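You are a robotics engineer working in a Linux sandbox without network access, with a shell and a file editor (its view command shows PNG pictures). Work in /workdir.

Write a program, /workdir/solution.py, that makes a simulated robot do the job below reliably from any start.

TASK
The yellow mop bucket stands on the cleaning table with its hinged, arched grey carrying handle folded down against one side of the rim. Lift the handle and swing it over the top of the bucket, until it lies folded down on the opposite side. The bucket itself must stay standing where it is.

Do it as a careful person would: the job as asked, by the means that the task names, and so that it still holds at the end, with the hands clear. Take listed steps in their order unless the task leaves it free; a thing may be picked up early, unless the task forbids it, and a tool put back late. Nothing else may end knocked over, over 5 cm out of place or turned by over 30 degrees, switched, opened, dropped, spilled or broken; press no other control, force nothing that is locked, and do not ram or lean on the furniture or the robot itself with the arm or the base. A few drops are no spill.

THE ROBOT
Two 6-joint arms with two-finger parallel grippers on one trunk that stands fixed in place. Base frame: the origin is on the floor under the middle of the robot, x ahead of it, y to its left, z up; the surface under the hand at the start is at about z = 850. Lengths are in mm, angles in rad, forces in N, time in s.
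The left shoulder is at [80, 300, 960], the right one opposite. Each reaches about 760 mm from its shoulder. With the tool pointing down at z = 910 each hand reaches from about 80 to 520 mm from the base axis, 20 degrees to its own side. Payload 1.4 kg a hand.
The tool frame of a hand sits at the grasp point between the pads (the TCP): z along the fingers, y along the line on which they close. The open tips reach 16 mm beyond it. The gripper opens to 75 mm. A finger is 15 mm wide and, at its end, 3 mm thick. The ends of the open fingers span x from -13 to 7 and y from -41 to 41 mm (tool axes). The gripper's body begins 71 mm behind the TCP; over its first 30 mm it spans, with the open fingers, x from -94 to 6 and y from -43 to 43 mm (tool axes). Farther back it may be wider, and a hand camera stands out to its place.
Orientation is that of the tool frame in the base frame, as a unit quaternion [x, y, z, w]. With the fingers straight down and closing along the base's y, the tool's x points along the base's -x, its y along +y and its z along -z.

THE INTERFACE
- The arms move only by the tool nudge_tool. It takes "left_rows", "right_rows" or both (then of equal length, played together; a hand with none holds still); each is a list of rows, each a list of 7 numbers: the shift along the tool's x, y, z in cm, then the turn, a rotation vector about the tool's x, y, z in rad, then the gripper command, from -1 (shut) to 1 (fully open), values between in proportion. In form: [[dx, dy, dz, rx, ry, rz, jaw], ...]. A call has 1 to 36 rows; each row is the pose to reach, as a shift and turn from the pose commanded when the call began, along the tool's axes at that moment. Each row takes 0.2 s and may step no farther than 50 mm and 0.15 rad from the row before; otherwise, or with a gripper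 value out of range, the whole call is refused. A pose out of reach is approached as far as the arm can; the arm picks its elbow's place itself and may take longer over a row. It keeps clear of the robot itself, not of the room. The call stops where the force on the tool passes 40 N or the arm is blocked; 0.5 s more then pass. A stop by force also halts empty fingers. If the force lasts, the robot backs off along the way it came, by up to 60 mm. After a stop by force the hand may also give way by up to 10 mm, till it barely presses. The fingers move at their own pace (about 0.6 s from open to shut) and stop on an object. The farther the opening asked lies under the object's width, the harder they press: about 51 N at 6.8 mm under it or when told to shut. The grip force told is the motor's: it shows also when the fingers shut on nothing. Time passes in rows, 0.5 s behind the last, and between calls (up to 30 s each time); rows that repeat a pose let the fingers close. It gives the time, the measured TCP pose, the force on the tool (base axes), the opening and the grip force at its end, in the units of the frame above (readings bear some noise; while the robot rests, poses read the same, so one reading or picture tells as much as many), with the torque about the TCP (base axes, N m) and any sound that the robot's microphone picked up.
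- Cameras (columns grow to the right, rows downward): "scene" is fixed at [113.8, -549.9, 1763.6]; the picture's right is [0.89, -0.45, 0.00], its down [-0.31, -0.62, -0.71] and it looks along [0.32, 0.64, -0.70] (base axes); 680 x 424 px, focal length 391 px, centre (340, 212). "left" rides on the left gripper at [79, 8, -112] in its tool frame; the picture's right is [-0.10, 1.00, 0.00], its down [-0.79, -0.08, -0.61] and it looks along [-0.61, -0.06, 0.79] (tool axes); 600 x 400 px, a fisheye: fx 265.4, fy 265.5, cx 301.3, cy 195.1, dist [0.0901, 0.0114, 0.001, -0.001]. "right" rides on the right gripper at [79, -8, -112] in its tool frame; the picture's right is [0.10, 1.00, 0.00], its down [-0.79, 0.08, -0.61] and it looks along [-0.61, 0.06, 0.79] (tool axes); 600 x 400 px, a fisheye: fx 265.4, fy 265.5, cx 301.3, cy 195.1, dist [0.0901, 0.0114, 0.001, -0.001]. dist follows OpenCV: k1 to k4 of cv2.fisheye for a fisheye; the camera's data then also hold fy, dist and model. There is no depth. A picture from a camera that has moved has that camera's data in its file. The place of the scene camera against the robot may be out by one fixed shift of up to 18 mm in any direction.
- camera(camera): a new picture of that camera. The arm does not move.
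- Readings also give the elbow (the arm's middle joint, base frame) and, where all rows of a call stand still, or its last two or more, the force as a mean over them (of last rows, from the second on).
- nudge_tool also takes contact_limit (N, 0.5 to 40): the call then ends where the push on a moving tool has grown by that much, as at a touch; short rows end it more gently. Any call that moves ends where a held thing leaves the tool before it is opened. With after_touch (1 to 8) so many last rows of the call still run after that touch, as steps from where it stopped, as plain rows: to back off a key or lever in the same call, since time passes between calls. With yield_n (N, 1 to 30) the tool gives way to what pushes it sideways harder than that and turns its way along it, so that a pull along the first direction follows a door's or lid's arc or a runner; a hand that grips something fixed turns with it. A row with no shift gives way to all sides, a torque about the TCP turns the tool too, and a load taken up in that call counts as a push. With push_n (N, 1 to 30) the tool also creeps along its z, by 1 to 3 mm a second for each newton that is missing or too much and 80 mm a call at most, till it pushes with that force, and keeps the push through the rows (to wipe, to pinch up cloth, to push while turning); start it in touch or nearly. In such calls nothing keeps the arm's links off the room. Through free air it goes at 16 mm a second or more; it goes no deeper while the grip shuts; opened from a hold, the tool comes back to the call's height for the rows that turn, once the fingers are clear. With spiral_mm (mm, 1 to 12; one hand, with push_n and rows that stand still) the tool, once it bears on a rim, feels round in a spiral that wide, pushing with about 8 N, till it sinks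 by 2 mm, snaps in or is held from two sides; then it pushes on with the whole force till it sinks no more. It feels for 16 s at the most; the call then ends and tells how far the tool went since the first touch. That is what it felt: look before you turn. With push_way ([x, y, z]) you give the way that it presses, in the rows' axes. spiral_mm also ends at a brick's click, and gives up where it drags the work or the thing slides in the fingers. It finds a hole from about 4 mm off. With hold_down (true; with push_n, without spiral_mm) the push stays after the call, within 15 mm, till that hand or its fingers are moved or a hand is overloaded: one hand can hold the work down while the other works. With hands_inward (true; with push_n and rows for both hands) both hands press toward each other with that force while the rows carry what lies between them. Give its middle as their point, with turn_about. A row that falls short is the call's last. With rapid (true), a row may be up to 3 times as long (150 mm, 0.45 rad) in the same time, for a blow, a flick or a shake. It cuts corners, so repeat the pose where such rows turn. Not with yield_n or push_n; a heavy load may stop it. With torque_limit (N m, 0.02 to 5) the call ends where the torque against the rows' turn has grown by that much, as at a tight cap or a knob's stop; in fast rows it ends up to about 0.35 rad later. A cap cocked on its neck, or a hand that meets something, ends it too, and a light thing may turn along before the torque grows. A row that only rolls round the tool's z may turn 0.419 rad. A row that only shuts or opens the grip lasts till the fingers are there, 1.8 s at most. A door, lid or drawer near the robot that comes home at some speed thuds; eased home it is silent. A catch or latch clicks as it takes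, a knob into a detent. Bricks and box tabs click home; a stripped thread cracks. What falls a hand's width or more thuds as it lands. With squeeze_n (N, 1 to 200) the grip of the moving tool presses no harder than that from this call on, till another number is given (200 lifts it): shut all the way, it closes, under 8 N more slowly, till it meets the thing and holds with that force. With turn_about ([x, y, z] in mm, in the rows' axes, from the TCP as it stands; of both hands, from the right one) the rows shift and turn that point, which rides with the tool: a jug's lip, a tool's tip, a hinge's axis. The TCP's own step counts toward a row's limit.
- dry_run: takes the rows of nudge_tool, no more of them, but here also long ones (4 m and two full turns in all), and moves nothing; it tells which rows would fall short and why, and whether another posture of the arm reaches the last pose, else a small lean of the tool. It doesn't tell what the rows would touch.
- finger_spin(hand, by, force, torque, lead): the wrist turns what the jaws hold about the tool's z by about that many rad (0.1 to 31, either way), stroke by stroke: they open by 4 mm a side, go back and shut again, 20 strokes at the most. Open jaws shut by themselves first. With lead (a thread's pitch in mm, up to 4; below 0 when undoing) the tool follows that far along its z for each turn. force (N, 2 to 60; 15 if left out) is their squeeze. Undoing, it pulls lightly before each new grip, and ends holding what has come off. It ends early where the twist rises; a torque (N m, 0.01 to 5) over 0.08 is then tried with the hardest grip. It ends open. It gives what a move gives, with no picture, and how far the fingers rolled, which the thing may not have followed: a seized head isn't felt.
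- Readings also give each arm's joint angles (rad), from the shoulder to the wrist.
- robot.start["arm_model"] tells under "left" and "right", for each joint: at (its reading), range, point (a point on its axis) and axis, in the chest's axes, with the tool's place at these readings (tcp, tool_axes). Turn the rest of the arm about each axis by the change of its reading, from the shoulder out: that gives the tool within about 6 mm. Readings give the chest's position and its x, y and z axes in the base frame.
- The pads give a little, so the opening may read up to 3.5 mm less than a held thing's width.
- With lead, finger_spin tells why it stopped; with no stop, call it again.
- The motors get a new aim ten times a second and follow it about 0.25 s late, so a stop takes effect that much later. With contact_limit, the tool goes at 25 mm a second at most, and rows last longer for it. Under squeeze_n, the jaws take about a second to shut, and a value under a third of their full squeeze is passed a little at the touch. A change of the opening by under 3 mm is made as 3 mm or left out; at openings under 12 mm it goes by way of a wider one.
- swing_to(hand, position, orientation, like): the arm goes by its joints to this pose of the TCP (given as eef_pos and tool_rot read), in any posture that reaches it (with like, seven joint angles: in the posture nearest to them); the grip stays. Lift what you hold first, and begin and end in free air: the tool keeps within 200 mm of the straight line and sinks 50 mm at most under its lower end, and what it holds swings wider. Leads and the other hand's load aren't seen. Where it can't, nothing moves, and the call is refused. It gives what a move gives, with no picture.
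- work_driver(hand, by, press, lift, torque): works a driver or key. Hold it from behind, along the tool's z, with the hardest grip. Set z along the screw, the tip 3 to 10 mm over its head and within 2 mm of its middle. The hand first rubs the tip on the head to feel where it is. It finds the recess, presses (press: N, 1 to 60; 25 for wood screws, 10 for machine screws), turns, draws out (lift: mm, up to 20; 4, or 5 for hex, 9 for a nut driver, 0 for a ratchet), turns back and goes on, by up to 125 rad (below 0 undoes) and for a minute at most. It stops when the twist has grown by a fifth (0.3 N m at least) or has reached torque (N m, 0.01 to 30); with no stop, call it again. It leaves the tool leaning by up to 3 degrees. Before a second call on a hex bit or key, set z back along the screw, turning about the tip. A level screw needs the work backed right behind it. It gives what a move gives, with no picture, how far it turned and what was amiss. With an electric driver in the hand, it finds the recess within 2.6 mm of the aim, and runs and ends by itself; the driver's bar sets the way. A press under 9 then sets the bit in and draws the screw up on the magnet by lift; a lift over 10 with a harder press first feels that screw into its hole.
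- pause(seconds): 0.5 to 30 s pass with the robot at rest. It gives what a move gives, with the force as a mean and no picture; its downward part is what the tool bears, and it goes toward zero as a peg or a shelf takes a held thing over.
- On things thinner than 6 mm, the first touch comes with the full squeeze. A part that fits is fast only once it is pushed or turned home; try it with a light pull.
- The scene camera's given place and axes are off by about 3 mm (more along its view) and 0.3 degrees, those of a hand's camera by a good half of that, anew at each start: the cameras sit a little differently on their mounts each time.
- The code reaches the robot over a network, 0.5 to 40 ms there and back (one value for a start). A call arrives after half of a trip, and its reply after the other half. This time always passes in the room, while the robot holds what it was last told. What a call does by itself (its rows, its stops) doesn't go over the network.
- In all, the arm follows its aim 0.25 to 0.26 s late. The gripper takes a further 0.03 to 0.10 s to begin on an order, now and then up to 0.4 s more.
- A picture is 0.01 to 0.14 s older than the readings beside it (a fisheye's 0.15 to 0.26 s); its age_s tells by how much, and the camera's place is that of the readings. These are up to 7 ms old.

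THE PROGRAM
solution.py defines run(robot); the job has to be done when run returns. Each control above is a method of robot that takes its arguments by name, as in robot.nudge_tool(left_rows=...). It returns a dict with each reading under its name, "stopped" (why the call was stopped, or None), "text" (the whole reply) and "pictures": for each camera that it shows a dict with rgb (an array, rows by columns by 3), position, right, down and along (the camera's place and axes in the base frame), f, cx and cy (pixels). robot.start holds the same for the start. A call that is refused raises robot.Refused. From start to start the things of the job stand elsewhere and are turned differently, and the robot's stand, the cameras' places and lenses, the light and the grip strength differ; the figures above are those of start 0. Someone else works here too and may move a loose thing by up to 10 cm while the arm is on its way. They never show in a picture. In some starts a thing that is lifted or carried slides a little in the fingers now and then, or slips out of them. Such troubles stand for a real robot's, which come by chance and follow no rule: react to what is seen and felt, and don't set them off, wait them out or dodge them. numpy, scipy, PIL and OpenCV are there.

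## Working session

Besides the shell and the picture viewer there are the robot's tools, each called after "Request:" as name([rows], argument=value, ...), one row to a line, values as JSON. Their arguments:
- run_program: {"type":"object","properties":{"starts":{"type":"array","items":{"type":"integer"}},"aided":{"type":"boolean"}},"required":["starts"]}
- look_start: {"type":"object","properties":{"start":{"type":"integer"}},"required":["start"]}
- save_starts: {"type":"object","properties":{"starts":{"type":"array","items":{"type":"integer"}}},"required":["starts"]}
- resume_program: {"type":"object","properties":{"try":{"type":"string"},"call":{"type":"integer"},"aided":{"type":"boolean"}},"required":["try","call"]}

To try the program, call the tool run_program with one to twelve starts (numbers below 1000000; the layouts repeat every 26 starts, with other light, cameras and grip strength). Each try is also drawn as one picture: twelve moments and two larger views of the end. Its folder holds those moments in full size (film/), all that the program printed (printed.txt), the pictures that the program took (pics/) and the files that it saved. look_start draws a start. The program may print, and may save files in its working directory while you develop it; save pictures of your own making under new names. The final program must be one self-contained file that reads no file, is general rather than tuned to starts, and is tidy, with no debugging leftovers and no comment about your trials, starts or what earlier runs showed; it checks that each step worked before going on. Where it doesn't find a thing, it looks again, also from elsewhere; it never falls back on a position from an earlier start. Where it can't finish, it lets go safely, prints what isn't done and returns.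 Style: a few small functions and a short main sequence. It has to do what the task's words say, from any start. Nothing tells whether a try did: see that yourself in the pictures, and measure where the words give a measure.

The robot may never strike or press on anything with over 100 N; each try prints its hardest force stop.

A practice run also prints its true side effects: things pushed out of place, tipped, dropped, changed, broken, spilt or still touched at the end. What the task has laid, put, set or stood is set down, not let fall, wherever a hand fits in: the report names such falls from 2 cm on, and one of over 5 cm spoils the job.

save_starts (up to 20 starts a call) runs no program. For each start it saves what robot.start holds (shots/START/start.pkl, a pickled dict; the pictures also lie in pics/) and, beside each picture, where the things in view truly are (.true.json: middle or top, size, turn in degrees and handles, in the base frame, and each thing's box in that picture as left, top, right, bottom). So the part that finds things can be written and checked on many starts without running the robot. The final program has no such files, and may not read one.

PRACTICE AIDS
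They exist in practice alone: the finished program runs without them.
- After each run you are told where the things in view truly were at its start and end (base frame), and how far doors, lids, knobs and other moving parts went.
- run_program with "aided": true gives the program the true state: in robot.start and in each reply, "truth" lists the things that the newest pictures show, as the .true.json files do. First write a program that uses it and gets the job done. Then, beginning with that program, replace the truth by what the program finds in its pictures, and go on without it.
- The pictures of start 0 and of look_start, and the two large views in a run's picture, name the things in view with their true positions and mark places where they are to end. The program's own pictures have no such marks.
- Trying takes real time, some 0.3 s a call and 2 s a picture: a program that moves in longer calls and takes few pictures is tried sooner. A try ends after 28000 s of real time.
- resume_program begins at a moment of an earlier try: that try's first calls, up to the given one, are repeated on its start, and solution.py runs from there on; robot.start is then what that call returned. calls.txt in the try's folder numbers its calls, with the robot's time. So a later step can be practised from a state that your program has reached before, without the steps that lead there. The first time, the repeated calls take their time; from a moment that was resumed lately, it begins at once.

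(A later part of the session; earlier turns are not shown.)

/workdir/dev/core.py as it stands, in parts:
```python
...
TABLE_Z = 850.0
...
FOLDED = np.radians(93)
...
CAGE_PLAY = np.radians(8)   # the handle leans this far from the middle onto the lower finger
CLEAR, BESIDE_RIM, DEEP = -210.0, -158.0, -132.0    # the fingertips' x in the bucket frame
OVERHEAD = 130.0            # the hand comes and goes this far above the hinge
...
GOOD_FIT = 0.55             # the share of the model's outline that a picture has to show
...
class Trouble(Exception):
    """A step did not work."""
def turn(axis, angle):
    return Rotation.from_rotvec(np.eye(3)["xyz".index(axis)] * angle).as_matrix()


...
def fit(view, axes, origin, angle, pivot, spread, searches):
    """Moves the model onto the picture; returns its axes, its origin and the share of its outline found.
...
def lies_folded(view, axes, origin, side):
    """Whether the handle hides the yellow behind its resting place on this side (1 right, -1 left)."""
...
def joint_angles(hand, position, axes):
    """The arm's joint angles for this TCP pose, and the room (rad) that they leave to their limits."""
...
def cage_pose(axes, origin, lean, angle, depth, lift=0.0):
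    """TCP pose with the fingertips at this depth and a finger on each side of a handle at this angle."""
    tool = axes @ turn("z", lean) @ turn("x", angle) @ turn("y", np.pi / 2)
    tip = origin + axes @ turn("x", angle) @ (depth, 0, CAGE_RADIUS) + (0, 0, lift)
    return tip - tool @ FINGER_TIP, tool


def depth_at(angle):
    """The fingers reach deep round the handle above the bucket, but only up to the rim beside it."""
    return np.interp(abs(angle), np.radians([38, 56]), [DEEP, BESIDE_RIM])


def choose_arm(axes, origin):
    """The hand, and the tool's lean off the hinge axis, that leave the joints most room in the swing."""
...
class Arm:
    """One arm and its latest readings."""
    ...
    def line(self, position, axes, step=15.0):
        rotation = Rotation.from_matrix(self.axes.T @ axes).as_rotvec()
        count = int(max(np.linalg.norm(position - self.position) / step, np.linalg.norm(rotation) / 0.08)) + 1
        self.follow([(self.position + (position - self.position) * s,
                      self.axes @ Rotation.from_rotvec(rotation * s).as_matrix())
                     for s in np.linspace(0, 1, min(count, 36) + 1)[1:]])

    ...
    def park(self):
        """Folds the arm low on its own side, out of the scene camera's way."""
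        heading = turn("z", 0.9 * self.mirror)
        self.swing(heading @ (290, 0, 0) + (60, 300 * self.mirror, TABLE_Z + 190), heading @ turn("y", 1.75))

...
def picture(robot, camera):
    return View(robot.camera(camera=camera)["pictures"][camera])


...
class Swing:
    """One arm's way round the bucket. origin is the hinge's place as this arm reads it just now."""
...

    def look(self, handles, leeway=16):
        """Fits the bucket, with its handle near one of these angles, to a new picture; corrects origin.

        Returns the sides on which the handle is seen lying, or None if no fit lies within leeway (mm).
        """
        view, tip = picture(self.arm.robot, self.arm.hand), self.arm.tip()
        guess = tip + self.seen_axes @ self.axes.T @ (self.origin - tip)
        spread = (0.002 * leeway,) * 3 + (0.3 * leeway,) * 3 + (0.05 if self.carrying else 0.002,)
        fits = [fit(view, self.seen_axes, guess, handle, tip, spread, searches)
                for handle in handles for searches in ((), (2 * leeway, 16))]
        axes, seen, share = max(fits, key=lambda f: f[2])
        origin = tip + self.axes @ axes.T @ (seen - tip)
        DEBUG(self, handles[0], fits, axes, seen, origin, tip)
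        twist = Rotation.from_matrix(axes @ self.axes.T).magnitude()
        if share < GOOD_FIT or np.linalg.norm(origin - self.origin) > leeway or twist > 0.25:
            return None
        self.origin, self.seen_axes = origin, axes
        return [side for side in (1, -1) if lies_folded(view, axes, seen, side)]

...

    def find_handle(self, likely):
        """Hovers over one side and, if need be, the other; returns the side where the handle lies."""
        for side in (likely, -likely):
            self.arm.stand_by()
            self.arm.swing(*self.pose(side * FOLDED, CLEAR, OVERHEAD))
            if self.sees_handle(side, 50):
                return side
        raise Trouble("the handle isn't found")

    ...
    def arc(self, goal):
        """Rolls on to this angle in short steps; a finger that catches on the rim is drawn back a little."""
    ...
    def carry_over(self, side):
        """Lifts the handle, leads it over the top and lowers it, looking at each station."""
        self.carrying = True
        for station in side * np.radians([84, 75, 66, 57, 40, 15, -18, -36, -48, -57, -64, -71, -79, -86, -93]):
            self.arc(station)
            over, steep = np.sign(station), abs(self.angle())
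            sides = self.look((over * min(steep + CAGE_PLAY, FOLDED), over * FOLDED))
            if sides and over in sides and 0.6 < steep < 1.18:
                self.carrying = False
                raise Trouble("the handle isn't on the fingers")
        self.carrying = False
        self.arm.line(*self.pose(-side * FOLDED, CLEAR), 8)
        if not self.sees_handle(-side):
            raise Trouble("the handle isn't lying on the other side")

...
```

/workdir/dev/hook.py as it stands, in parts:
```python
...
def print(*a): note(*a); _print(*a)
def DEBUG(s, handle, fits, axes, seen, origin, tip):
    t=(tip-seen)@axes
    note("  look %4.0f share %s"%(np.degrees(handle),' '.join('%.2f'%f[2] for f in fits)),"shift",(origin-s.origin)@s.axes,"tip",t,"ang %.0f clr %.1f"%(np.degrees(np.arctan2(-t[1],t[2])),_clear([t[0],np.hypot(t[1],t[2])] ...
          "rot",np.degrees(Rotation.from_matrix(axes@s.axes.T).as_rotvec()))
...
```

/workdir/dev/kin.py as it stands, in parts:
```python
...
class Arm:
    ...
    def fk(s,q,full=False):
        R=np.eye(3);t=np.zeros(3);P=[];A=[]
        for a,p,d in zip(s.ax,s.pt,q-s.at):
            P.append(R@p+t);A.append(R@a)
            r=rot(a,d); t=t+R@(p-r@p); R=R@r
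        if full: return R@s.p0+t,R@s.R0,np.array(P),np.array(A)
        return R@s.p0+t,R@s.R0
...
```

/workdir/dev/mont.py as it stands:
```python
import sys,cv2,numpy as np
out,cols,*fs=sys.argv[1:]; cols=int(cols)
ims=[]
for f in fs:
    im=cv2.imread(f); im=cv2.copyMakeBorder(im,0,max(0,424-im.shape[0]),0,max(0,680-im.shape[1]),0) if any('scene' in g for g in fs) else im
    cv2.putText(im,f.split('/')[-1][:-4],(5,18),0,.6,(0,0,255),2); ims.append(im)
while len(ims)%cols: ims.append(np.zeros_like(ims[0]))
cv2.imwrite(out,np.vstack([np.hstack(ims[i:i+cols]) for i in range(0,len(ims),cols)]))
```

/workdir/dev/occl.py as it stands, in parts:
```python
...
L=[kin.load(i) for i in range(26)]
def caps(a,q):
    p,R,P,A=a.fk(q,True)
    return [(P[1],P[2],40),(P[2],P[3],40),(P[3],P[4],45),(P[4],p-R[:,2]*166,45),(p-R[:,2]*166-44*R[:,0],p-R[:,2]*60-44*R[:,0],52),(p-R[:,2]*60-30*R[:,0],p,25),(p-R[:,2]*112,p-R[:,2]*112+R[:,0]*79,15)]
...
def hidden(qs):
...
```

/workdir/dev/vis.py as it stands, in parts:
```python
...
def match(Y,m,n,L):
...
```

```bash
cd /workdir/dev && cat > selfcol.py <<'E'
import kin
from core import *
from occl import caps,L
idx=[0,1,3,4,5,6]
def dist(c1,c2):
    s=np.linspace(0,1,10)[:,None]; m=1e9
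    for a,b,r in c1:
        for c,d,q in c2:
            m=min(m,np.linalg.norm((a+(b-a)*s)[:,None]-(c+(d-c)*s),axis=-1).min()-r-q)
    return m
A={h:kin.Arm(L[0][0],h) for h in('left','right')}
def parkq(hand,head=.9,reach=290,z=1040,pitch=1.75):
    m=1 if hand=='left' else -1; H=turn('z',head*m); return joint_angles(hand,H@(reach,0,0)+(60,300*m,z),H@turn('y',pitch))[0][idx]
pole=[(np.array([-40,0,900.]),np.array([-40,0,1500.]),28)]
for i in range(26):
    s,t=L[i]; h=t['mop bucket handle']; ax=turn('z',np.arctan2(h['axis'][1],h['axis'][0])); out=[]
    for k,a in enumerate(np.radians([0,45,90,135,180,225,270])):
        o=np.array(h['pivot'])+(100*np.array([np.cos(a),np.sin(a),0]) if k else 0)
        try: hand,lean=choose_arm(ax,o)
        except Trouble: out.append('   none    '); continue
        other='left' if hand=='right' else 'right'; co=caps(A[other],parkq(other))+[(np.array([60,300*(1 if other=='left' else -1),900.]),np.array([60,300*(1 if other=='left' else -1),980.]),50)]
        st=[(a,depth_at(a)) for a in(-FOLDED,-1,1,FOLDED)]+[(a,CLEAR,l) for a in(-FOLDED,FOLDED) for l in(0,OVERHEAD)]
        cs=[caps(A[hand],joint_angles(hand,*cage_pose(ax,o,lean,*x))[0][idx]) for x in st]
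        out.append('%s %4.0f/%4.0f'%(hand[0],min(dist(c,co) for c in cs),min(dist(c,pole) for c in cs)))
    print('%2d'%i,' | '.join(out))
E
python3 selfcol.py
```

```text
 0 l  151/  83 | l  250/ 167 | l  225/ 116 | l  188/  60 | l   78/ -15 | l   52/  20 | l   88/  79
 1 r  187/ 122 | r  199/ 154 | r  125/ 106 | r   87/  53 | r  118/  24 | r  193/  79 | r  258/ 154
 2 l  206/ 129 | l  305/ 202 | l  279/ 149 | l  216/  90 | l  175/  54 | l  107/  56 | l  142/ 111
 3 l  216/ 148 | l  316/ 209 | l  285/ 159 | l  218/ 110 | l  174/  66 | l  117/  78 | l  156/ 127
 4 r   66/  67 | r   80/ 103 | r    9/  62 | r  -16/  21 | r    9/ -12 | r   69/   2 | r  129/  69
 5 r   63/  61 | r   78/  99 | r   21/  58 | r  -12/  10 | r   18/ -25 | r   70/ -10 | r  127/  59
 6 r   27/  72 | l  246/ 173 | l  218/ 125 | r  -44/  30 | r  -29/  13 | r   18/  29 | r   78/  79
 7 r   28/  70 | l  239/ 174 | r   13/  68 | r  -43/  26 | r  -30/   6 | r   20/  20 | r   85/  74
 8 l  170/ 141 | l  269/ 191 | l  230/ 166 | r   40/  82 | r   61/  72 | l   84/  91 | r  181/ 146
 9 l  153/ 126 | l  252/ 182 | l  214/ 146 | l  142/  79 | r   34/  53 | l   67/  71 | r  149/ 127
10 r  148/ 115 | r  161/ 142 | r   89/ 101 | r   50/  59 | r   71/  34 | r  141/  60 | r  211/ 135
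11 l  218/ 162 | l  317/ 214 | l  281/ 192 | l  210/ 124 | l  141/  86 | l  120/ 102 | l  158/ 138
12 r  182/ 131 | r  195/ 157 | r  122/ 114 | r   83/  70 | r  107/  44 | r  178/  83 | r  247/ 159
13 l  187/ 116 | l  286/ 195 | l  260/ 147 | l  197/  78 | r  -25/  31 | l   88/  46 | l  124/ 102
14 l  134/ 105 | l  233/ 169 | l  197/ 121 | r   -2/  53 | l   73/  19 | l   47/  49 | l   81/  93
15 l  132/  83 | l  232/ 157 | l  203/ 102 | l  176/  51 | l   65/ -13 | l   41/  21 | l   72/  77
16 l  180/  92 | l  279/ 171 | l  228/  93 | l  170/  17 |    none     | r   -2/  39 | l  113/  80
17 r  119/  75 | r  132/ 118 | r   60/  71 | r   20/  20 | r   51/ -14 | r  126/  14 | r  189/  90
18 r   24/  51 | l  193/ 130 | l  201/  72 | r  -61/   9 | r  -49/ -15 | r   12/  -6 | r   66/  50
19 r   29/  52 | r   50/  89 | r  -11/  50 | r  -48/  12 | r  -31/ -16 | r   19/  -7 | r   88/  51
20 r  151/ 133 | l  246/ 182 | l  209/ 160 | r   60/  85 | r   78/  72 | r  137/  97 | r  211/ 156
21 l  259/ 158 | l  358/ 219 | l  328/ 181 | l  260/ 117 | l  205/  79 | l  160/  65 | l  189/ 127
22 r   89/  69 | r  104/ 110 | r   32/  67 | r   -2/  21 | r   26/ -13 | r   88/   3 | r  155/  75
23 l  173/  98 | l  273/ 184 | l  233/  98 | l  172/  12 | r  -52/  15 | r   10/  40 | l  109/  88
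24 l   72/  62 | l  165/ 122 | l  130/  65 | r  -20/  21 | l   40/ -25 | l   -3/  12 | l   29/  60
25 r   95/ 111 | l  261/ 187 | l  222/ 159 | r   12/  66 | r   37/  54 | r   87/  78 | r  156/ 128
```

```bash
cd /workdir/dev && cat > parkopt.py <<'E'
import kin,io,contextlib
from core import *
from occl import caps,L,hidden
src=open('selfcol.py').read().split('for i in range(26)')[0]; exec(src)
cases=[]
for i in (4,5,6,7,18,19,22,24):
    s,t=L[i]; h=t['mop bucket handle']; ax=turn('z',np.arctan2(h['axis'][1],h['axis'][0]))
    for d in[(0,0,0),(0,100,0),(-30,50,0)]:
        o=np.array(h['pivot'])+d; hand,lean=choose_arm(ax,o)
        st=[(a,depth_at(a)) for a in(-FOLDED,FOLDED)]+[(a,CLEAR,l) for a in(-FOLDED,FOLDED) for l in(0,OVERHEAD)]
        cases.append((hand,[caps(A[hand],joint_angles(hand,*cage_pose(ax,o,lean,*x))[0][idx]) for x in st]))
for c in[(.9,290,1040,1.75),(.6,290,1040,1.75),(.7,240,1020,1.9),(.7,200,990,2.1),(.9,200,990,2.1),(1.3,400,1020,1.9),(1.6,420,1000,2.0),(2.0,420,1020,2.0),(2.3,430,1020,2.2),(2.0,470,1020,2.2)]:
    q={h:parkq(h,*c) for h in A}; out=[]
    for hand,cs in cases:
        other='left' if hand=='right' else 'right'; co=caps(A[other],q[other]); out.append(min(dist(x,co) for x in cs))
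    out=np.array(out).reshape(-1,3); print(c,q['left'].round(2),'clear',out.min(0).round(),'hid %.2f'%hidden(q).max(),A['left'].fk(q['left'])[0].round())
E
python3 parkopt.py
```

```text
(0.9, 290, 1040, 1.75) [-0.9  -0.92  2.7  -0.03  1.57  0.  ] clear [ 24. -11. -22.] hid 0.06 [ 241.  527. 1041.]
(0.6, 290, 1040, 1.75) [-0.6  -0.92  2.7  -0.03  1.57  0.  ] clear [34. -2. -1.] hid 0.12 [ 300.  464. 1041.]
(0.7, 240, 1020, 1.9) [-0.7  -1.11  2.67  0.34  1.57  0.  ] clear [ 33.  -4. -10.] hid 0.09 [ 244.  455. 1021.]
(0.7, 200, 990, 2.1) [-0.7  -1.16  2.63  0.63  1.57 -0.  ] clear [35. -4. -8.] hid 0.06 [213. 429. 991.]
(0.9, 200, 990, 2.1) [-0.9  -1.16  2.63  0.63  1.57 -0.  ] clear [ 21. -11. -25.] hid 0.03 [185. 457. 991.]
(1.3, 400, 1020, 1.9) [-1.3  -0.28  2.39 -0.21  1.57 -0.  ] clear [  1. -39. -39.] hid 0.00 [ 167.  686. 1021.]
(1.6, 420, 1000, 2.0) [-1.6  -0.15  2.28 -0.14  1.57 -0.  ] clear [ 12. -24. -16.] hid 0.00 [  48.  720. 1001.]
(2.0, 420, 1020, 2.0) [-2.   -0.17  2.22 -0.05  1.57  0.  ] clear [  3. -32. -23.] hid 0.00 [-115.  682. 1021.]
(2.3, 430, 1020, 2.2) [-2.3  -0.03  1.95  0.28  1.57 -0.  ] clear [39.  4. 12.] hid 0.00 [-227.  621. 1021.]
(2.0, 470, 1020, 2.2) [-2.    0.12  1.79  0.29  1.57  0.  ] clear [62. 27. 36.] hid 0.00 [-136.  728. 1021.]
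```

```bash
cd /workdir/dev && python3 - <<'E'
s=open('core.py').read()
s=s.replace('''turn("z", 0.9 * self.mirror)''','''turn("z", 0.75 * self.mirror)''').replace('''heading @ (290, 0, 0) + (60, 300 * self.mirror, TABLE_Z + 190), heading @ turn("y", 1.75))''','''heading @ (260, 0, 0) + (60, 300 * self.mirror, TABLE_Z + 180), heading @ turn("y", 1.85))''')
s=s.replace("-210.0, -158.0, -132.0","-210.0, -157.5, -132.0")
open('core.py','w').write(s)
E
cat > faults.py <<'E'

_r0=run
def run(robot):
    global find_bucket, BESIDE_RIM, locate
    p=[t for t in robot.start['truth'] if t['name']=='mop bucket handle'] or [t for t in robot.start['truth'] if t['name']=='mop bucket']
    p=p[0].get('pivot',p[0]['centre']); key=(round(p[0]),round(p[1]))
    fault={(532,54):'A',(571,22):'B',(591,129):'C',(519,76):'D',(505,34):'E',(529,134):'F',(487,89):'G',(500,144):'G',(579,136):'G',(615,39):'H',(584,47):'I',(532,30):'E'}[key]
    print('fault',fault); n=[0]; fb=find_bucket; th=Swing.take_handle; arc=Swing.arc; lo=locate; good=BESIDE_RIM
    def find(robot,arms):
        global BESIDE_RIM
        n[0]+=1; a,o,s=fb(robot,arms); BESIDE_RIM=good
        if n[0]==1:
            if fault=='A': o=o+(60,-70,0)
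            if fault=='F': s=-s
            if fault=='C': BESIDE_RIM=-178
        return a,o,s
    find_bucket=find
    def take(self,side):
        if fault=='B' and n[0]==1: self.origin=self.origin+self.axes@(-60,40,0)
        th(self,side)
    Swing.take_handle=take
    done=[]
    def arc2(self,goal):
        global BESIDE_RIM
        if n[0]==1:
            if fault=='D' and goal<0: BESIDE_RIM=-147
            if fault=='I' and goal<0: BESIDE_RIM=-172
            if fault=='H' and 0<goal<.5 and not done: done.append(1); raise Trouble('injected')
        arc(self,goal)
    Swing.arc=arc2
    def loc(view,tilt):
        r=lo(view,tilt); print('locate',r[1].round(),np.degrees(np.arctan2(r[0][1,0],r[0][0,0])).round(),r[2],round(r[3],2))
        return (*r[:3],0.0) if fault=='E' and tilt<.01 else r
    locate=loc
    if fault=='G': Arm.swing=lambda s,p,a:s.line(p,a)
    _r0(robot)
E
cat core.py faults.py hook.py > ../solution.py
```

```text
(no output)
```

Request:
run_program(starts=[0,1,3,4,5,6,18,19,21,8,9,15], aided=true)

```text
start 0: the program ran to its end; ended at 81 s after 89 calls; force stops 0; side effects: none; picture: runs/011_start0/film.png
truly, at the start (base frame, mm): mop bucket handle middle [513.0, -37.0, 1091.0], turned to 93.0 degrees (shut 93.0, open -93.0); sponge middle [490.0, 450.0, 866.0]; mop bucket middle [532.0, 54.0, 995.0], turned -12.0 degrees; spray bottle middle [690.0, -200.0, 985.0], turned -90.0 degrees; water jug middle [730.0, 400.0, 922.0], turned -90.0 degrees; spray bottle trigger middle [690.0, -163.0, 1075.0], turned to -0.0 degrees (shut 0.0, open 20.0)
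truly, at the end (base frame, mm): mop bucket handle middle [551.0, 145.0, 1091.0], turned to -93.0 degrees (shut 93.0, open -93.0); sponge middle [490.0, 450.0, 866.0]
truly, parts that move: mop bucket handle turns from 93 (shut) to -93 (open) degrees: 93 at the start, -93 to 93 on the way, -93 at the end; spray bottle trigger turns from 0 (shut) to 20 (open) degrees: -0 at the start, -0 to -0 on the way, -0 at the end
fault A
locate [ 534.   45. 1096.] -12.0 1 0.89
[ 594.  -25. 1096.] 1 left 0.0
Set back: the bucket isn't where it was seen
locate [ 534.   45. 1096.] -12.0 1 0.9
[ 534.   45. 1096.] 1 left 0.0
The handle lies folded down on the other side.

start 1: the program ran to its end; ended at 96 s after 99 calls; force stops 0; side effects: none; picture: runs/011_start1/film.png
truly, at the start (base frame, mm): mop bucket handle middle [609.0, -62.0, 1091.0], turned to 93.0 degrees (shut 93.0, open -93.0); sponge middle [540.0, 400.0, 866.0]; mop bucket middle [571.0, 22.0, 995.0], turned 24.0 degrees; spray bottle middle [740.0, -250.0, 985.0], turned -90.0 degrees; water jug middle [780.0, 350.0, 922.0], turned -90.0 degrees; spray bottle trigger middle [740.0, -213.0, 1075.0], turned to -0.0 degrees (shut 0.0, open 20.0)
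truly, at the end (base frame, mm): mop bucket handle middle [533.0, 107.0, 1091.0], turned to -93.0 degrees (shut 93.0, open -93.0); sponge middle [540.0, 400.0, 866.0]
truly, parts that move: mop bucket handle turns from 93 (shut) to -93 (open) degrees: 93 at the start, -93 to 93 on the way, -93 at the end; spray bottle trigger turns from 0 (shut) to 20 (open) degrees: -0 at the start, -0 to -0 on the way, -0 at the end
fault B
locate [ 575.    8. 1096.] 24.0 1 0.82
[ 575.    8. 1096.] 1 right 0.0
REFUSED swing
Set back: the bucket isn't where it was seen
locate [ 575.    7. 1096.] 24.0 1 0.82
[ 575.    7. 1096.] 1 right 0.0
REFUSED swing
The handle lies folded down on the other side.

start 3: the program ran to its end; ended at 102 s after 113 calls; force stops 0; side effects: none; picture: runs/011_start3/film.png
truly, at the start (base frame, mm): mop bucket handle middle [583.0, 37.0, 1091.0], turned to 93.0 degrees (shut 93.0, open -93.0); sponge middle [540.0, 450.0, 866.0]; mop bucket middle [591.0, 129.0, 995.0], turned -5.0 degrees; spray bottle middle [740.0, -200.0, 985.0], turned -90.0 degrees; water jug middle [780.0, 400.0, 922.0], turned -90.0 degrees; spray bottle trigger middle [740.0, -163.0, 1075.0], turned to -0.0 degrees (shut 0.0, open 20.0)
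truly, at the end (base frame, mm): mop bucket handle middle [599.0, 221.0, 1091.0], turned to -93.0 degrees (shut 93.0, open -93.0); sponge middle [540.0, 450.0, 866.0]
truly, parts that move: mop bucket handle turns from 93 (shut) to -93 (open) degrees: 93 at the start, -93 to 93 on the way, -93 at the end; spray bottle trigger turns from 0 (shut) to 20 (open) degrees: -0 at the start, -0 to -0 on the way, -0 at the end
fault C
locate [ 590.  128. 1096.] -5.0 1 0.92
[ 590.  128. 1096.] 1 left 0.0
Set back: the handle isn't on the fingers
locate [ 590.  128. 1096.] -5.0 1 0.93
[ 590.  128. 1096.] 1 left 0.0
The handle lies folded down on the other side.

start 4: the program ran to its end; ended at 108 s after 118 calls; force stops 0; side effects: none; picture: runs/011_start4/film.png
truly, at the start (base frame, mm): mop bucket handle middle [541.0, -14.0, 1091.0], turned to 93.0 degrees (shut 93.0, open -93.0); sponge middle [490.0, 450.0, 866.0]; mop bucket middle [519.0, 76.0, 995.0], turned 14.0 degrees; spray bottle middle [690.0, -200.0, 985.0], turned -90.0 degrees; water jug middle [730.0, 400.0, 922.0], turned -90.0 degrees; spray bottle trigger middle [690.0, -163.0, 1075.0], turned to -0.0 degrees (shut 0.0, open 20.0)
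truly, at the end (base frame, mm): mop bucket handle middle [498.0, 167.0, 1091.0], turned to -93.0 degrees (shut 93.0, open -93.0); sponge middle [490.0, 450.0, 866.0]
truly, parts that move: mop bucket handle turns from 93 (shut) to -93 (open) degrees: 93 at the start, -93 to 93 on the way, -93 at the end; spray bottle trigger turns from 0 (shut) to 20 (open) degrees: -0 at the start, -0 to -0 on the way, -0 at the end
fault D
locate [ 509.   65. 1096.] 14.0 1 0.85
[ 509.   65. 1096.] 1 right 0.0
REFUSED swing
SNAG
SNAG
SNAG
SNAG
The handle lies folded down on the other side.

start 5: the program ran to its end; ended at 84 s after 91 calls; force stops 0; side effects: none; picture: runs/011_start5/film.png
truly, at the start (base frame, mm): mop bucket handle middle [520.0, -58.0, 1091.0], turned to 93.0 degrees (shut 93.0, open -93.0); sponge middle [490.0, 450.0, 866.0]; mop bucket middle [505.0, 34.0, 995.0], turned 9.0 degrees; spray bottle middle [690.0, -200.0, 985.0], turned -90.0 degrees; water jug middle [730.0, 400.0, 922.0], turned -90.0 degrees; spray bottle trigger middle [690.0, -163.0, 1075.0], turned to -0.0 degrees (shut 0.0, open 20.0)
truly, at the end (base frame, mm): mop bucket handle middle [491.0, 126.0, 1091.0], turned to -93.0 degrees (shut 93.0, open -93.0); sponge middle [490.0, 450.0, 866.0]
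truly, parts that move: mop bucket handle turns from 93 (shut) to -93 (open) degrees: 93 at the start, -93 to 93 on the way, -93 at the end; spray bottle trigger turns from 0 (shut) to 20 (open) degrees: -0 at the start, -0 to -0 on the way, -0 at the end
fault E
locate [ 499.   34. 1096.] 9.0 1 0.8
locate [ 506.   27. 1096.] 9.0 1 0.89
[ 506.   27. 1096.] 1 right 0.0
REFUSED swing
The handle lies folded down on the other side.

start 6: the program ran to its end; ended at 89 s after 90 calls; force stops 0; side effects: none; picture: runs/011_start6/film.png
truly, at the start (base frame, mm): mop bucket handle middle [538.0, 42.0, 1091.0], turned to 93.0 degrees (shut 93.0, open -93.0); sponge middle [490.0, 450.0, 866.0]; mop bucket middle [529.0, 134.0, 995.0], turned 6.0 degrees; spray bottle middle [690.0, -200.0, 985.0], turned -90.0 degrees; spray bottle trigger middle [690.0, -163.0, 1075.0], turned to -0.0 degrees (shut 0.0, open 20.0); water jug middle [730.0, 400.0, 922.0], turned -90.0 degrees
truly, at the end (base frame, mm): mop bucket handle middle [520.0, 226.0, 1091.0], turned to -93.0 degrees (shut 93.0, open -93.0); sponge middle [490.0, 450.0, 866.0]; mop bucket middle [529.0, 134.0, 995.0], turned 6.0 degrees
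truly, parts that move: mop bucket handle turns from 93 (shut) to -93 (open) degrees: 93 at the start, -93 to 93 on the way, -93 at the end; spray bottle trigger turns from 0 (shut) to 20 (open) degrees: -0 at the start, -0 to -0 on the way, -0 at the end
fault F
locate [ 530.  132. 1096.] 5.0 1 0.86
[ 530.  132. 1096.] -1 right 8.0
REFUSED swing
The handle lies folded down on the other side.

start 18: the program ran to its end; ended at 108 s after 72 calls; force stops 0; side effects: none; picture: runs/011_start18/film.png
truly, at the start (base frame, mm): mop bucket handle middle [490.0, -4.0, 1091.0], turned to 93.0 degrees (shut 93.0, open -93.0); sponge middle [490.0, 450.0, 866.0]; mop bucket middle [487.0, 89.0, 995.0], turned 2.0 degrees; spray bottle middle [690.0, -200.0, 985.0], turned -90.0 degrees; water jug middle [730.0, 400.0, 922.0], turned -90.0 degrees; spray bottle trigger middle [690.0, -163.0, 1075.0], turned to -0.0 degrees (shut 0.0, open 20.0)
truly, at the end (base frame, mm): mop bucket handle middle [484.0, 182.0, 1091.0], turned to -93.0 degrees (shut 93.0, open -93.0); sponge middle [490.0, 450.0, 866.0]
truly, parts that move: mop bucket handle turns from 93 (shut) to -93 (open) degrees: 93 at the start, -93 to 93 on the way, -93 at the end; spray bottle trigger turns from 0 (shut) to 20 (open) degrees: -0 at the start, -0 to -0 on the way, -0 at the end
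fault G
locate [ 482.   92. 1096.] 2.0 1 0.89
[ 482.   92. 1096.] 1 right 16.0
Set back: the handle isn't on the fingers
locate [ 482.   93. 1096.] 2.0 -1 0.92
[ 482.   93. 1096.] -1 right 16.0
The handle lies folded down on the other side.

start 19: the program ran to its end; ended at 105 s after 92 calls; force stops 0; side effects: none; picture: runs/011_start19/film.png
truly, at the start (base frame, mm): mop bucket handle middle [529.0, 56.0, 1091.0], turned to 93.0 degrees (shut 93.0, open -93.0); sponge middle [490.0, 500.0, 866.0]; mop bucket middle [500.0, 144.0, 995.0], turned 18.0 degrees; spray bottle middle [690.0, -150.0, 985.0], turned -90.0 degrees; spray bottle trigger middle [690.0, -113.0, 1075.0], turned to -0.0 degrees (shut 0.0, open 20.0)
truly, at the end (base frame, mm): mop bucket handle middle [471.0, 232.0, 1091.0], turned to -93.0 degrees (shut 93.0, open -93.0); sponge middle [490.0, 500.0, 866.0]; mop bucket middle [500.0, 144.0, 995.0], turned 18.0 degrees
truly, parts that move: mop bucket handle turns from 93 (shut) to -93 (open) degrees: 93 at the start, -93 to 93 on the way, -93 at the end; spray bottle trigger turns from 0 (shut) to 20 (open) degrees: -0 at the start, -0 to -0 on the way, -0 at the end
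fault G
locate [ 494.  139. 1096.] 18.0 1 0.78
[ 494.  139. 1096.] 1 right 0.0
The handle lies folded down on the other side.

start 21: the program ran to its end; ended at 91 s after 83 calls; force stops 0; side effects: none; picture: runs/011_start21/film.png
truly, at the start (base frame, mm): mop bucket handle middle [554.0, 47.0, 1091.0], turned to 93.0 degrees (shut 93.0, open -93.0); sponge middle [540.0, 500.0, 866.0]; mop bucket middle [579.0, 136.0, 995.0], turned -16.0 degrees; spray bottle middle [740.0, -150.0, 985.0], turned -90.0 degrees; spray bottle trigger middle [740.0, -113.0, 1075.0], turned to -0.0 degrees (shut 0.0, open 20.0)
truly, at the end (base frame, mm): mop bucket handle middle [604.0, 225.0, 1091.0], turned to -93.0 degrees (shut 93.0, open -93.0); sponge middle [540.0, 500.0, 866.0]
truly, parts that move: mop bucket handle turns from 93 (shut) to -93 (open) degrees: 93 at the start, -93 to 93 on the way, -93 at the end; spray bottle trigger turns from 0 (shut) to 20 (open) degrees: -0 at the start, -0 to -0 on the way, -0 at the end
fault G
locate [ 571.  137. 1096.] -16.0 1 0.88
[ 571.  137. 1096.] 1 left 0.0
The handle lies folded down on the other side.

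start 8: the program ran to its end; ended at 129 s after 144 calls; force stops 0; side effects: none; picture: runs/011_start8/film.png
truly, at the start (base frame, mm): mop bucket handle middle [614.0, -54.0, 1091.0], turned to 93.0 degrees (shut 93.0, open -93.0); sponge middle [540.0, 400.0, 866.0]; spray bottle middle [740.0, -250.0, 985.0], turned -90.0 degrees; mop bucket middle [615.0, 39.0, 995.0], turned -1.0 degrees; water jug middle [780.0, 350.0, 922.0], turned -90.0 degrees; spray bottle trigger middle [740.0, -213.0, 1075.0], turned to -0.0 degrees (shut 0.0, open 20.0)
truly, at the end (base frame, mm): mop bucket handle middle [616.0, 132.0, 1091.0], turned to -93.0 degrees (shut 93.0, open -93.0); sponge middle [540.0, 400.0, 866.0]
truly, parts that move: mop bucket handle turns from 93 (shut) to -93 (open) degrees: 93 at the start, -93 to 93 on the way, -93 at the end; spray bottle trigger turns from 0 (shut) to 20 (open) degrees: -0 at the start, -0 to -0 on the way, -0 at the end
fault H
locate [ 606.   21. 1096.] -1.0 1 0.76
[ 606.   21. 1096.] 1 left 0.0
Set back: injected
locate [ 606.   21. 1096.] -1.0 1 0.78
[ 606.   21. 1096.] 1 left 0.0
The handle lies folded down on the other side.

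start 9: the program ran to its end; ended at 74 s after 76 calls; force stops 0; side effects: none; picture: runs/011_start9/film.png
truly, at the start (base frame, mm): mop bucket handle middle [581.0, -46.0, 1091.0], turned to 93.0 degrees (shut 93.0, open -93.0); sponge middle [540.0, 450.0, 866.0]; mop bucket middle [584.0, 47.0, 995.0], turned -2.0 degrees; spray bottle middle [740.0, -200.0, 985.0], turned -90.0 degrees; water jug middle [780.0, 400.0, 922.0], turned -90.0 degrees; spray bottle trigger middle [740.0, -163.0, 1075.0], turned to -0.0 degrees (shut 0.0, open 20.0)
truly, at the end (base frame, mm): mop bucket handle middle [587.0, 140.0, 1091.0], turned to -93.0 degrees (shut 93.0, open -93.0); sponge middle [540.0, 450.0, 866.0]
truly, parts that move: mop bucket handle turns from 93 (shut) to -93 (open) degrees: 93 at the start, -93 to 93 on the way, -93 at the end; spray bottle trigger turns from 0 (shut) to 20 (open) degrees: -0 at the start, -0 to -0 on the way, -0 at the end
fault I
locate [ 588.   45. 1096.] -2.0 1 0.85
[ 588.   45. 1096.] 1 left 0.0
Set back: the handle isn't on the fingers
locate [ 589.   45. 1096.] -2.0 -1 0.85
[ 589.   45. 1096.] -1 left 0.0
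REFUSED swing
The handle lies folded down on the other side.

start 15: the program ran to its end; ended at 74 s after 85 calls; force stops 0; side effects: none; picture: runs/011_start15/film.png
truly, at the start (base frame, mm): mop bucket handle middle [514.0, -61.0, 1091.0], turned to 93.0 degrees (shut 93.0, open -93.0); sponge middle [490.0, 350.0, 866.0]; spray bottle middle [690.0, -300.0, 985.0], turned -90.0 degrees; mop bucket middle [532.0, 30.0, 995.0], turned -11.0 degrees; water jug middle [730.0, 300.0, 922.0], turned -90.0 degrees; spray bottle trigger middle [690.0, -263.0, 1075.0], turned to -0.0 degrees (shut 0.0, open 20.0)
truly, at the end (base frame, mm): mop bucket handle middle [550.0, 121.0, 1091.0], turned to -93.0 degrees (shut 93.0, open -93.0); sponge middle [490.0, 350.0, 866.0]
truly, parts that move: mop bucket handle turns from 93 (shut) to -93 (open) degrees: 93 at the start, -93 to 93 on the way, -93 at the end; spray bottle trigger turns from 0 (shut) to 20 (open) degrees: -0 at the start, -0 to -0 on the way, -0 at the end
fault E
locate [ 532.   44. 1096.] -11.0 1 0.9
locate [ 536.   41. 1096.] -11.0 1 0.91
[ 536.   41. 1096.] 1 left 0.0
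The handle lies folded down on the other side.
```

```bash
cd /workdir && sed -n '14,95p' runs/011_start18/notes.txt | cut -c1-150; python3 dev/mont.py /tmp/m.png 2 $(ls runs/011_start18/pics/*right.png | tail -6 | head -4)
```

```text
  look   93 share 0.92 0.92 0.99 0.99 shift [-0.2 -0.2  0.2] tip [-157.4  -79.7   -3.6] ang 93 clr 4.2 rot [4.7 0.1 0. ]
  arc   88 lag [ 1.1  1.4 -1.4]
  arc   84 lag [ 0.6 -0.4 -3.8]
  arc   84 lag [ 0.4 -0.3 -3.6]
  arc   84 lag [ 0.4 -0.4  0.7]
     truth #26 right 90.0 [487.0, 89.0, 1096.0] 0.03
  look   92 share 0.97 0.97 0.97 0.97 shift [ 3.  -0.7  1.2] tip [-160.1  -79.2    7.8] ang 84 clr 6.1 rot [5.  0.5 0.5]
  arc   80 lag [-0.8  0.4 -1.1]
  arc   76 lag [-0.5  0.9  0.1]
     truth #29 right 81.5 [487.0, 89.0, 1096.0] 0.03
  look   84 share 0.97 0.97 0.56 0.95 shift [0.1 1.7 1.4] tip [-158.2  -78.3   18.2] ang 77 clr 5.2 rot [ 4.2  0.4 -0. ]
  arc   72 lag [-0.4 -1.   1.8]
  arc   67 lag [-0.  -2.2  3.8]
     truth #32 right 69.7 [487.0, 89.0, 1096.0] 0.03
  look   73 share 0.94 0.94 0.48 0.48 shift [ 0.2  2.2 -1.7] tip [-157.7  -77.9   37.3] ang 64 clr 8.9 rot [ 4.4  0.4 -1.2]
  arc   60 lag [ 1.1 -2.8  2.6]
  arc   57 lag [ 1.1 -1.4 -0.7]
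     truth #35 right 62.7 [487.0, 89.0, 1096.0] 0.03
  look   66 share 0.94 0.91 0.49 0.49 shift [0.6 3.6 0.7] tip [-156.8  -72.2   42.1] ang 60 clr 6.4 rot [ 4.8  0.5 -1.2]
  arc   55 lag [-1.  -0.   1.8]
  arc   49 lag [-2.9  3.3 -2.2]
  arc   45 lag [-0.6  1.6 -0.4]
  arc   40 lag [-0.9  0.6  3.3]
  arc   40 lag [ 0.8 -0.3  2.3]
     truth #41 right 42.2 [487.0, 89.0, 1096.0] 0.03
  look   47 share 0.93 0.93 0.44 0.44 shift [-1.5 -3.2 -1.8] tip [-132.5  -48.5   65.3] ang 37 clr -11.7 rot [ 4.6  0.1 -0.6]
  arc   32 lag [ 2.5 -2.8 -1.5]
  arc   30 lag [ 1.  -0.3  1. ]
  arc   25 lag [-0.5 -0.3  0.1]
  arc   21 lag [-0.1  0.9  0.6]
  arc   15 lag [-0.  -0.8 -0.3]
     truth #47 right 22.1 [487.0, 89.0, 1096.0] 0.03
  look   24 share 0.93 0.93 0.64 0.64 shift [-3.   2.8 -1.5] tip [-129.1  -24.6   78.5] ang 17 clr -13.3 rot [4.7 0.2 0.7]
  arc   13 lag [ 0.4 -0.1  0.8]
  arc    8 lag [-0.5  0.3 -0.4]
  arc    4 lag [-0.2 -0.2  1. ]
  arc   -1 lag [-0.8  0.6 -0.8]
  arc   -6 lag [ 0.3 -0.2 -0.6]
  arc  -10 lag [0.4 1.  1.4]
  arc  -16 lag [-0.1 -0.5 -0.7]
  arc  -18 lag [-0.2  1.   5. ]
     truth #56 right -21.3 [487.0, 89.0, 1096.0] 0.03
  look  -26 share 0.72 0.73 0.70 0.72 shift [ 2.3  2.6 -1.5] tip [-134.6   23.3   82.7] ang -16 clr -6.9 rot [4.8 1.1 1.2]
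  arc  -20 lag [-1.2  0.8 -2.6]
  arc  -26 lag [ 0.6  0.6 -3. ]
  arc  -32 lag [ 0.2 -0.7 -0.2]
  arc  -36 lag [ 0.2 -0.7  1.6]
     truth #61 right -39.4 [487.0, 89.0, 1096.0] 0.03
  look  -43 share 0.42 0.81 0.37 0.62 shift [ 1.7  0.1 -5.1] tip [-133.4   46.2   71.4] ang -33 clr -8.3 rot [ 4.2  2.2 -0.1]
Set back: the handle isn't on the fingers
     truth #66 scene -93.0 [487.0, 89.0, 1096.0] 0.03
locate [ 482.   93. 1096.] 2.0 -1 0.92
[ 482.   93. 1096.] -1 right 16.0
     truth #69 right -93.0 [487.0, 89.0, 1096.0] 0.03
  look  -93 share 0.82 0.83 0.61 0.64 shift [-5.7 -3.   6.8] tip [-208.1   79.   118.5] ang -34 clr 82.8 rot [4.3 1.  1.2]
The handle lies folded down on the other side.
```

View /tmp/m.png

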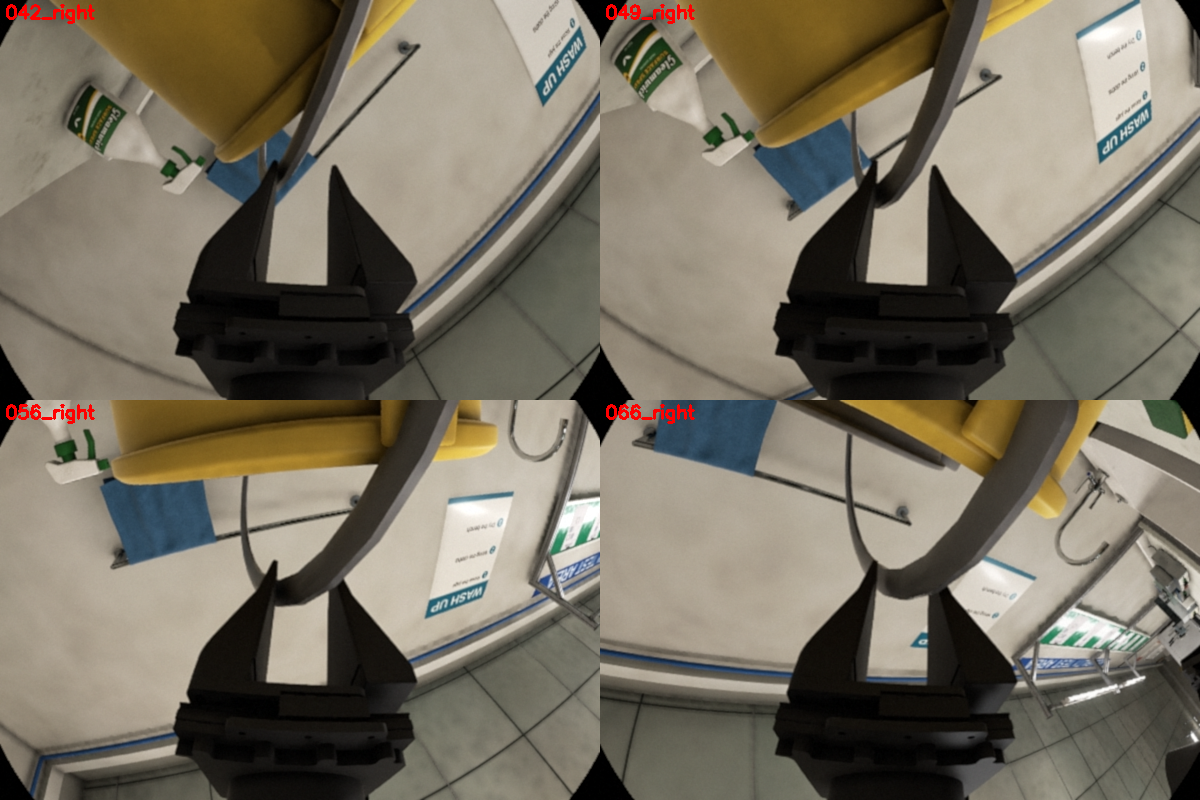

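```bash
cd /workdir && python3 - <<'E'
import glob,re
rows=[]
for f in sorted(glob.glob('runs/01[01]_start*/notes.txt')):
    o=[]
    for l in open(f):
        m=re.match(r'\s+look\s+(\S+) share (.*) shift \[(.*?)\] tip \[(.*?)\] ang (\S+) clr',l)
        if m and float(m[4].split()[0])>-185 and 44<abs(float(m[5]))<69:
            s=list(map(float,m[2].split())); o.append('%s:%+.2f'%(m[5],max(s[2:])-max(s[:2])))
    print(f[5:-10],' '.join(o))
E
cd dev && python3 - <<'E'
s=open('core.py').read()
a=s.index("    def look(self"); b=s.index("    def find_handle(")
s=s[:a]+'''    def look(self, expected, other, leeway=16):
        """Fits the bucket to a new picture of the hand, for two angles of its handle, and corrects origin.

        Returns the side where the handle lies folded (0 if on neither), or None if nothing fits within leeway.
        """
        view, tip = picture(self.arm.robot, self.arm.hand), self.arm.tip()
        guess = tip + self.seen_axes @ self.axes.T @ (self.origin - tip)
        spread = (0.002 * leeway,) * 3 + (0.3 * leeway,) * 3 + (0.05 if self.carrying else 0.002,)
        fits = [(*fit(view, self.seen_axes, guess, angle, tip, spread, searches), angle)
                for angle in (expected, other) for searches in ((), (2 * leeway, 16))]
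        axes, seen, share, angle = max(fits, key=lambda f: f[2] + 0.15 * (f[3] == expected))
        origin = tip + self.axes @ axes.T @ (seen - tip)
        DEBUG(self, expected, fits, axes, seen, origin, tip)
        twist = Rotation.from_matrix(axes @ self.axes.T).magnitude()
        if share < GOOD_FIT or np.linalg.norm(origin - self.origin) > leeway or twist > 0.25:
            return None
        self.origin, self.seen_axes = origin, axes
        side = np.sign(angle)
        return side if abs(angle) == FOLDED and lies_folded(view, axes, seen, side) else 0

    def sees_handle(self, side, leeway=16):
        """Whether the handle lies folded on this side; the bucket has to be where it is expected."""
        seen = self.look(side * FOLDED, -side * FOLDED, leeway)
        if seen is None:
            raise Trouble("the bucket isn't where it was seen")
        return seen == side

'''+s[b:]
s=s.replace('''            sides = self.look((over * min(steep + CAGE_PLAY, FOLDED), over * FOLDED))
            if sides and over in sides and 0.6 < steep < 1.18:
''','''            folded = self.look(over * min(steep + CAGE_PLAY, FOLDED), over * FOLDED)
            if folded and 0.9 < steep < 1.2:
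''')
open('core.py','w').write(s)
E
```

```text
010_start26 66:-0.23 58:-0.27 -50:-0.45 -56:-0.49 -65:-0.34
010_start27 68:-0.45 59:-0.41 -49:-0.46 -55:-0.34 -63:-0.33
010_start28 67:-0.36 57:-0.27 -48:-0.46 -58:-0.46 -62:-0.44
010_start29 67:-0.38 57:-0.24 -48:-0.49 -58:-0.40 -64:-0.36
010_start30 67:-0.37 56:-0.48 -47:-0.35 -56:-0.33 -66:-0.44
010_start31 66:-0.42 56:-0.46 -46:-0.32 -56:-0.34 -62:-0.35
010_start32 66:-0.47 54:-0.44 -50:-0.48 -58:-0.34 -64:-0.33
010_start33 66:-0.39 55:-0.46 -46:-0.37 -57:-0.18 -63:-0.39
010_start34 66:-0.32 59:-0.42 -47:-0.56 -57:-0.43 -64:-0.45
010_start35 64:-0.38 57:-0.37 -47:-0.51 -58:-0.44 -64:-0.34
010_start36 65:-0.42 53:-0.43 -48:-0.38 -57:-0.31 -64:-0.24
010_start37 67:-0.32 57:-0.34 -48:-0.52 -57:-0.43 -64:-0.44
011_start0 66:-0.17 57:-0.23 -49:-0.51 -58:-0.42 -64:-0.35
011_start1 67:-0.39 57:-0.45 -49:-0.40 -56:-0.39 -65:-0.35
011_start15 66:-0.28 58:-0.33 -47:-0.48 -56:-0.42 -64:-0.46
011_start18 64:-0.46 60:-0.45
011_start19 65:-0.38 57:-0.40 -48:-0.43 -57:-0.45 -64:-0.30
011_start21 66:-0.29 58:-0.23 -49:-0.51 -56:-0.49 -63:-0.42
011_start3 66:+0.42 64:-0.29 56:-0.30 -49:-0.49 -57:-0.46 -63:-0.46
011_start4 66:-0.40 55:-0.47 -47:-0.39 -54:-0.32 -64:-0.32
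011_start5 66:-0.42 58:-0.46 -49:-0.32 -57:-0.31 -64:-0.28
011_start6 68:-0.51 56:-0.40 -46:-0.40 -58:-0.29 -63:-0.36
011_start8 65:-0.39 59:-0.39 65:-0.48 59:-0.33 -50:-0.45 -56:-0.47 -63:-0.40
011_start9 67:-0.35 56:-0.38 -50:-0.49 -55:+0.37
```

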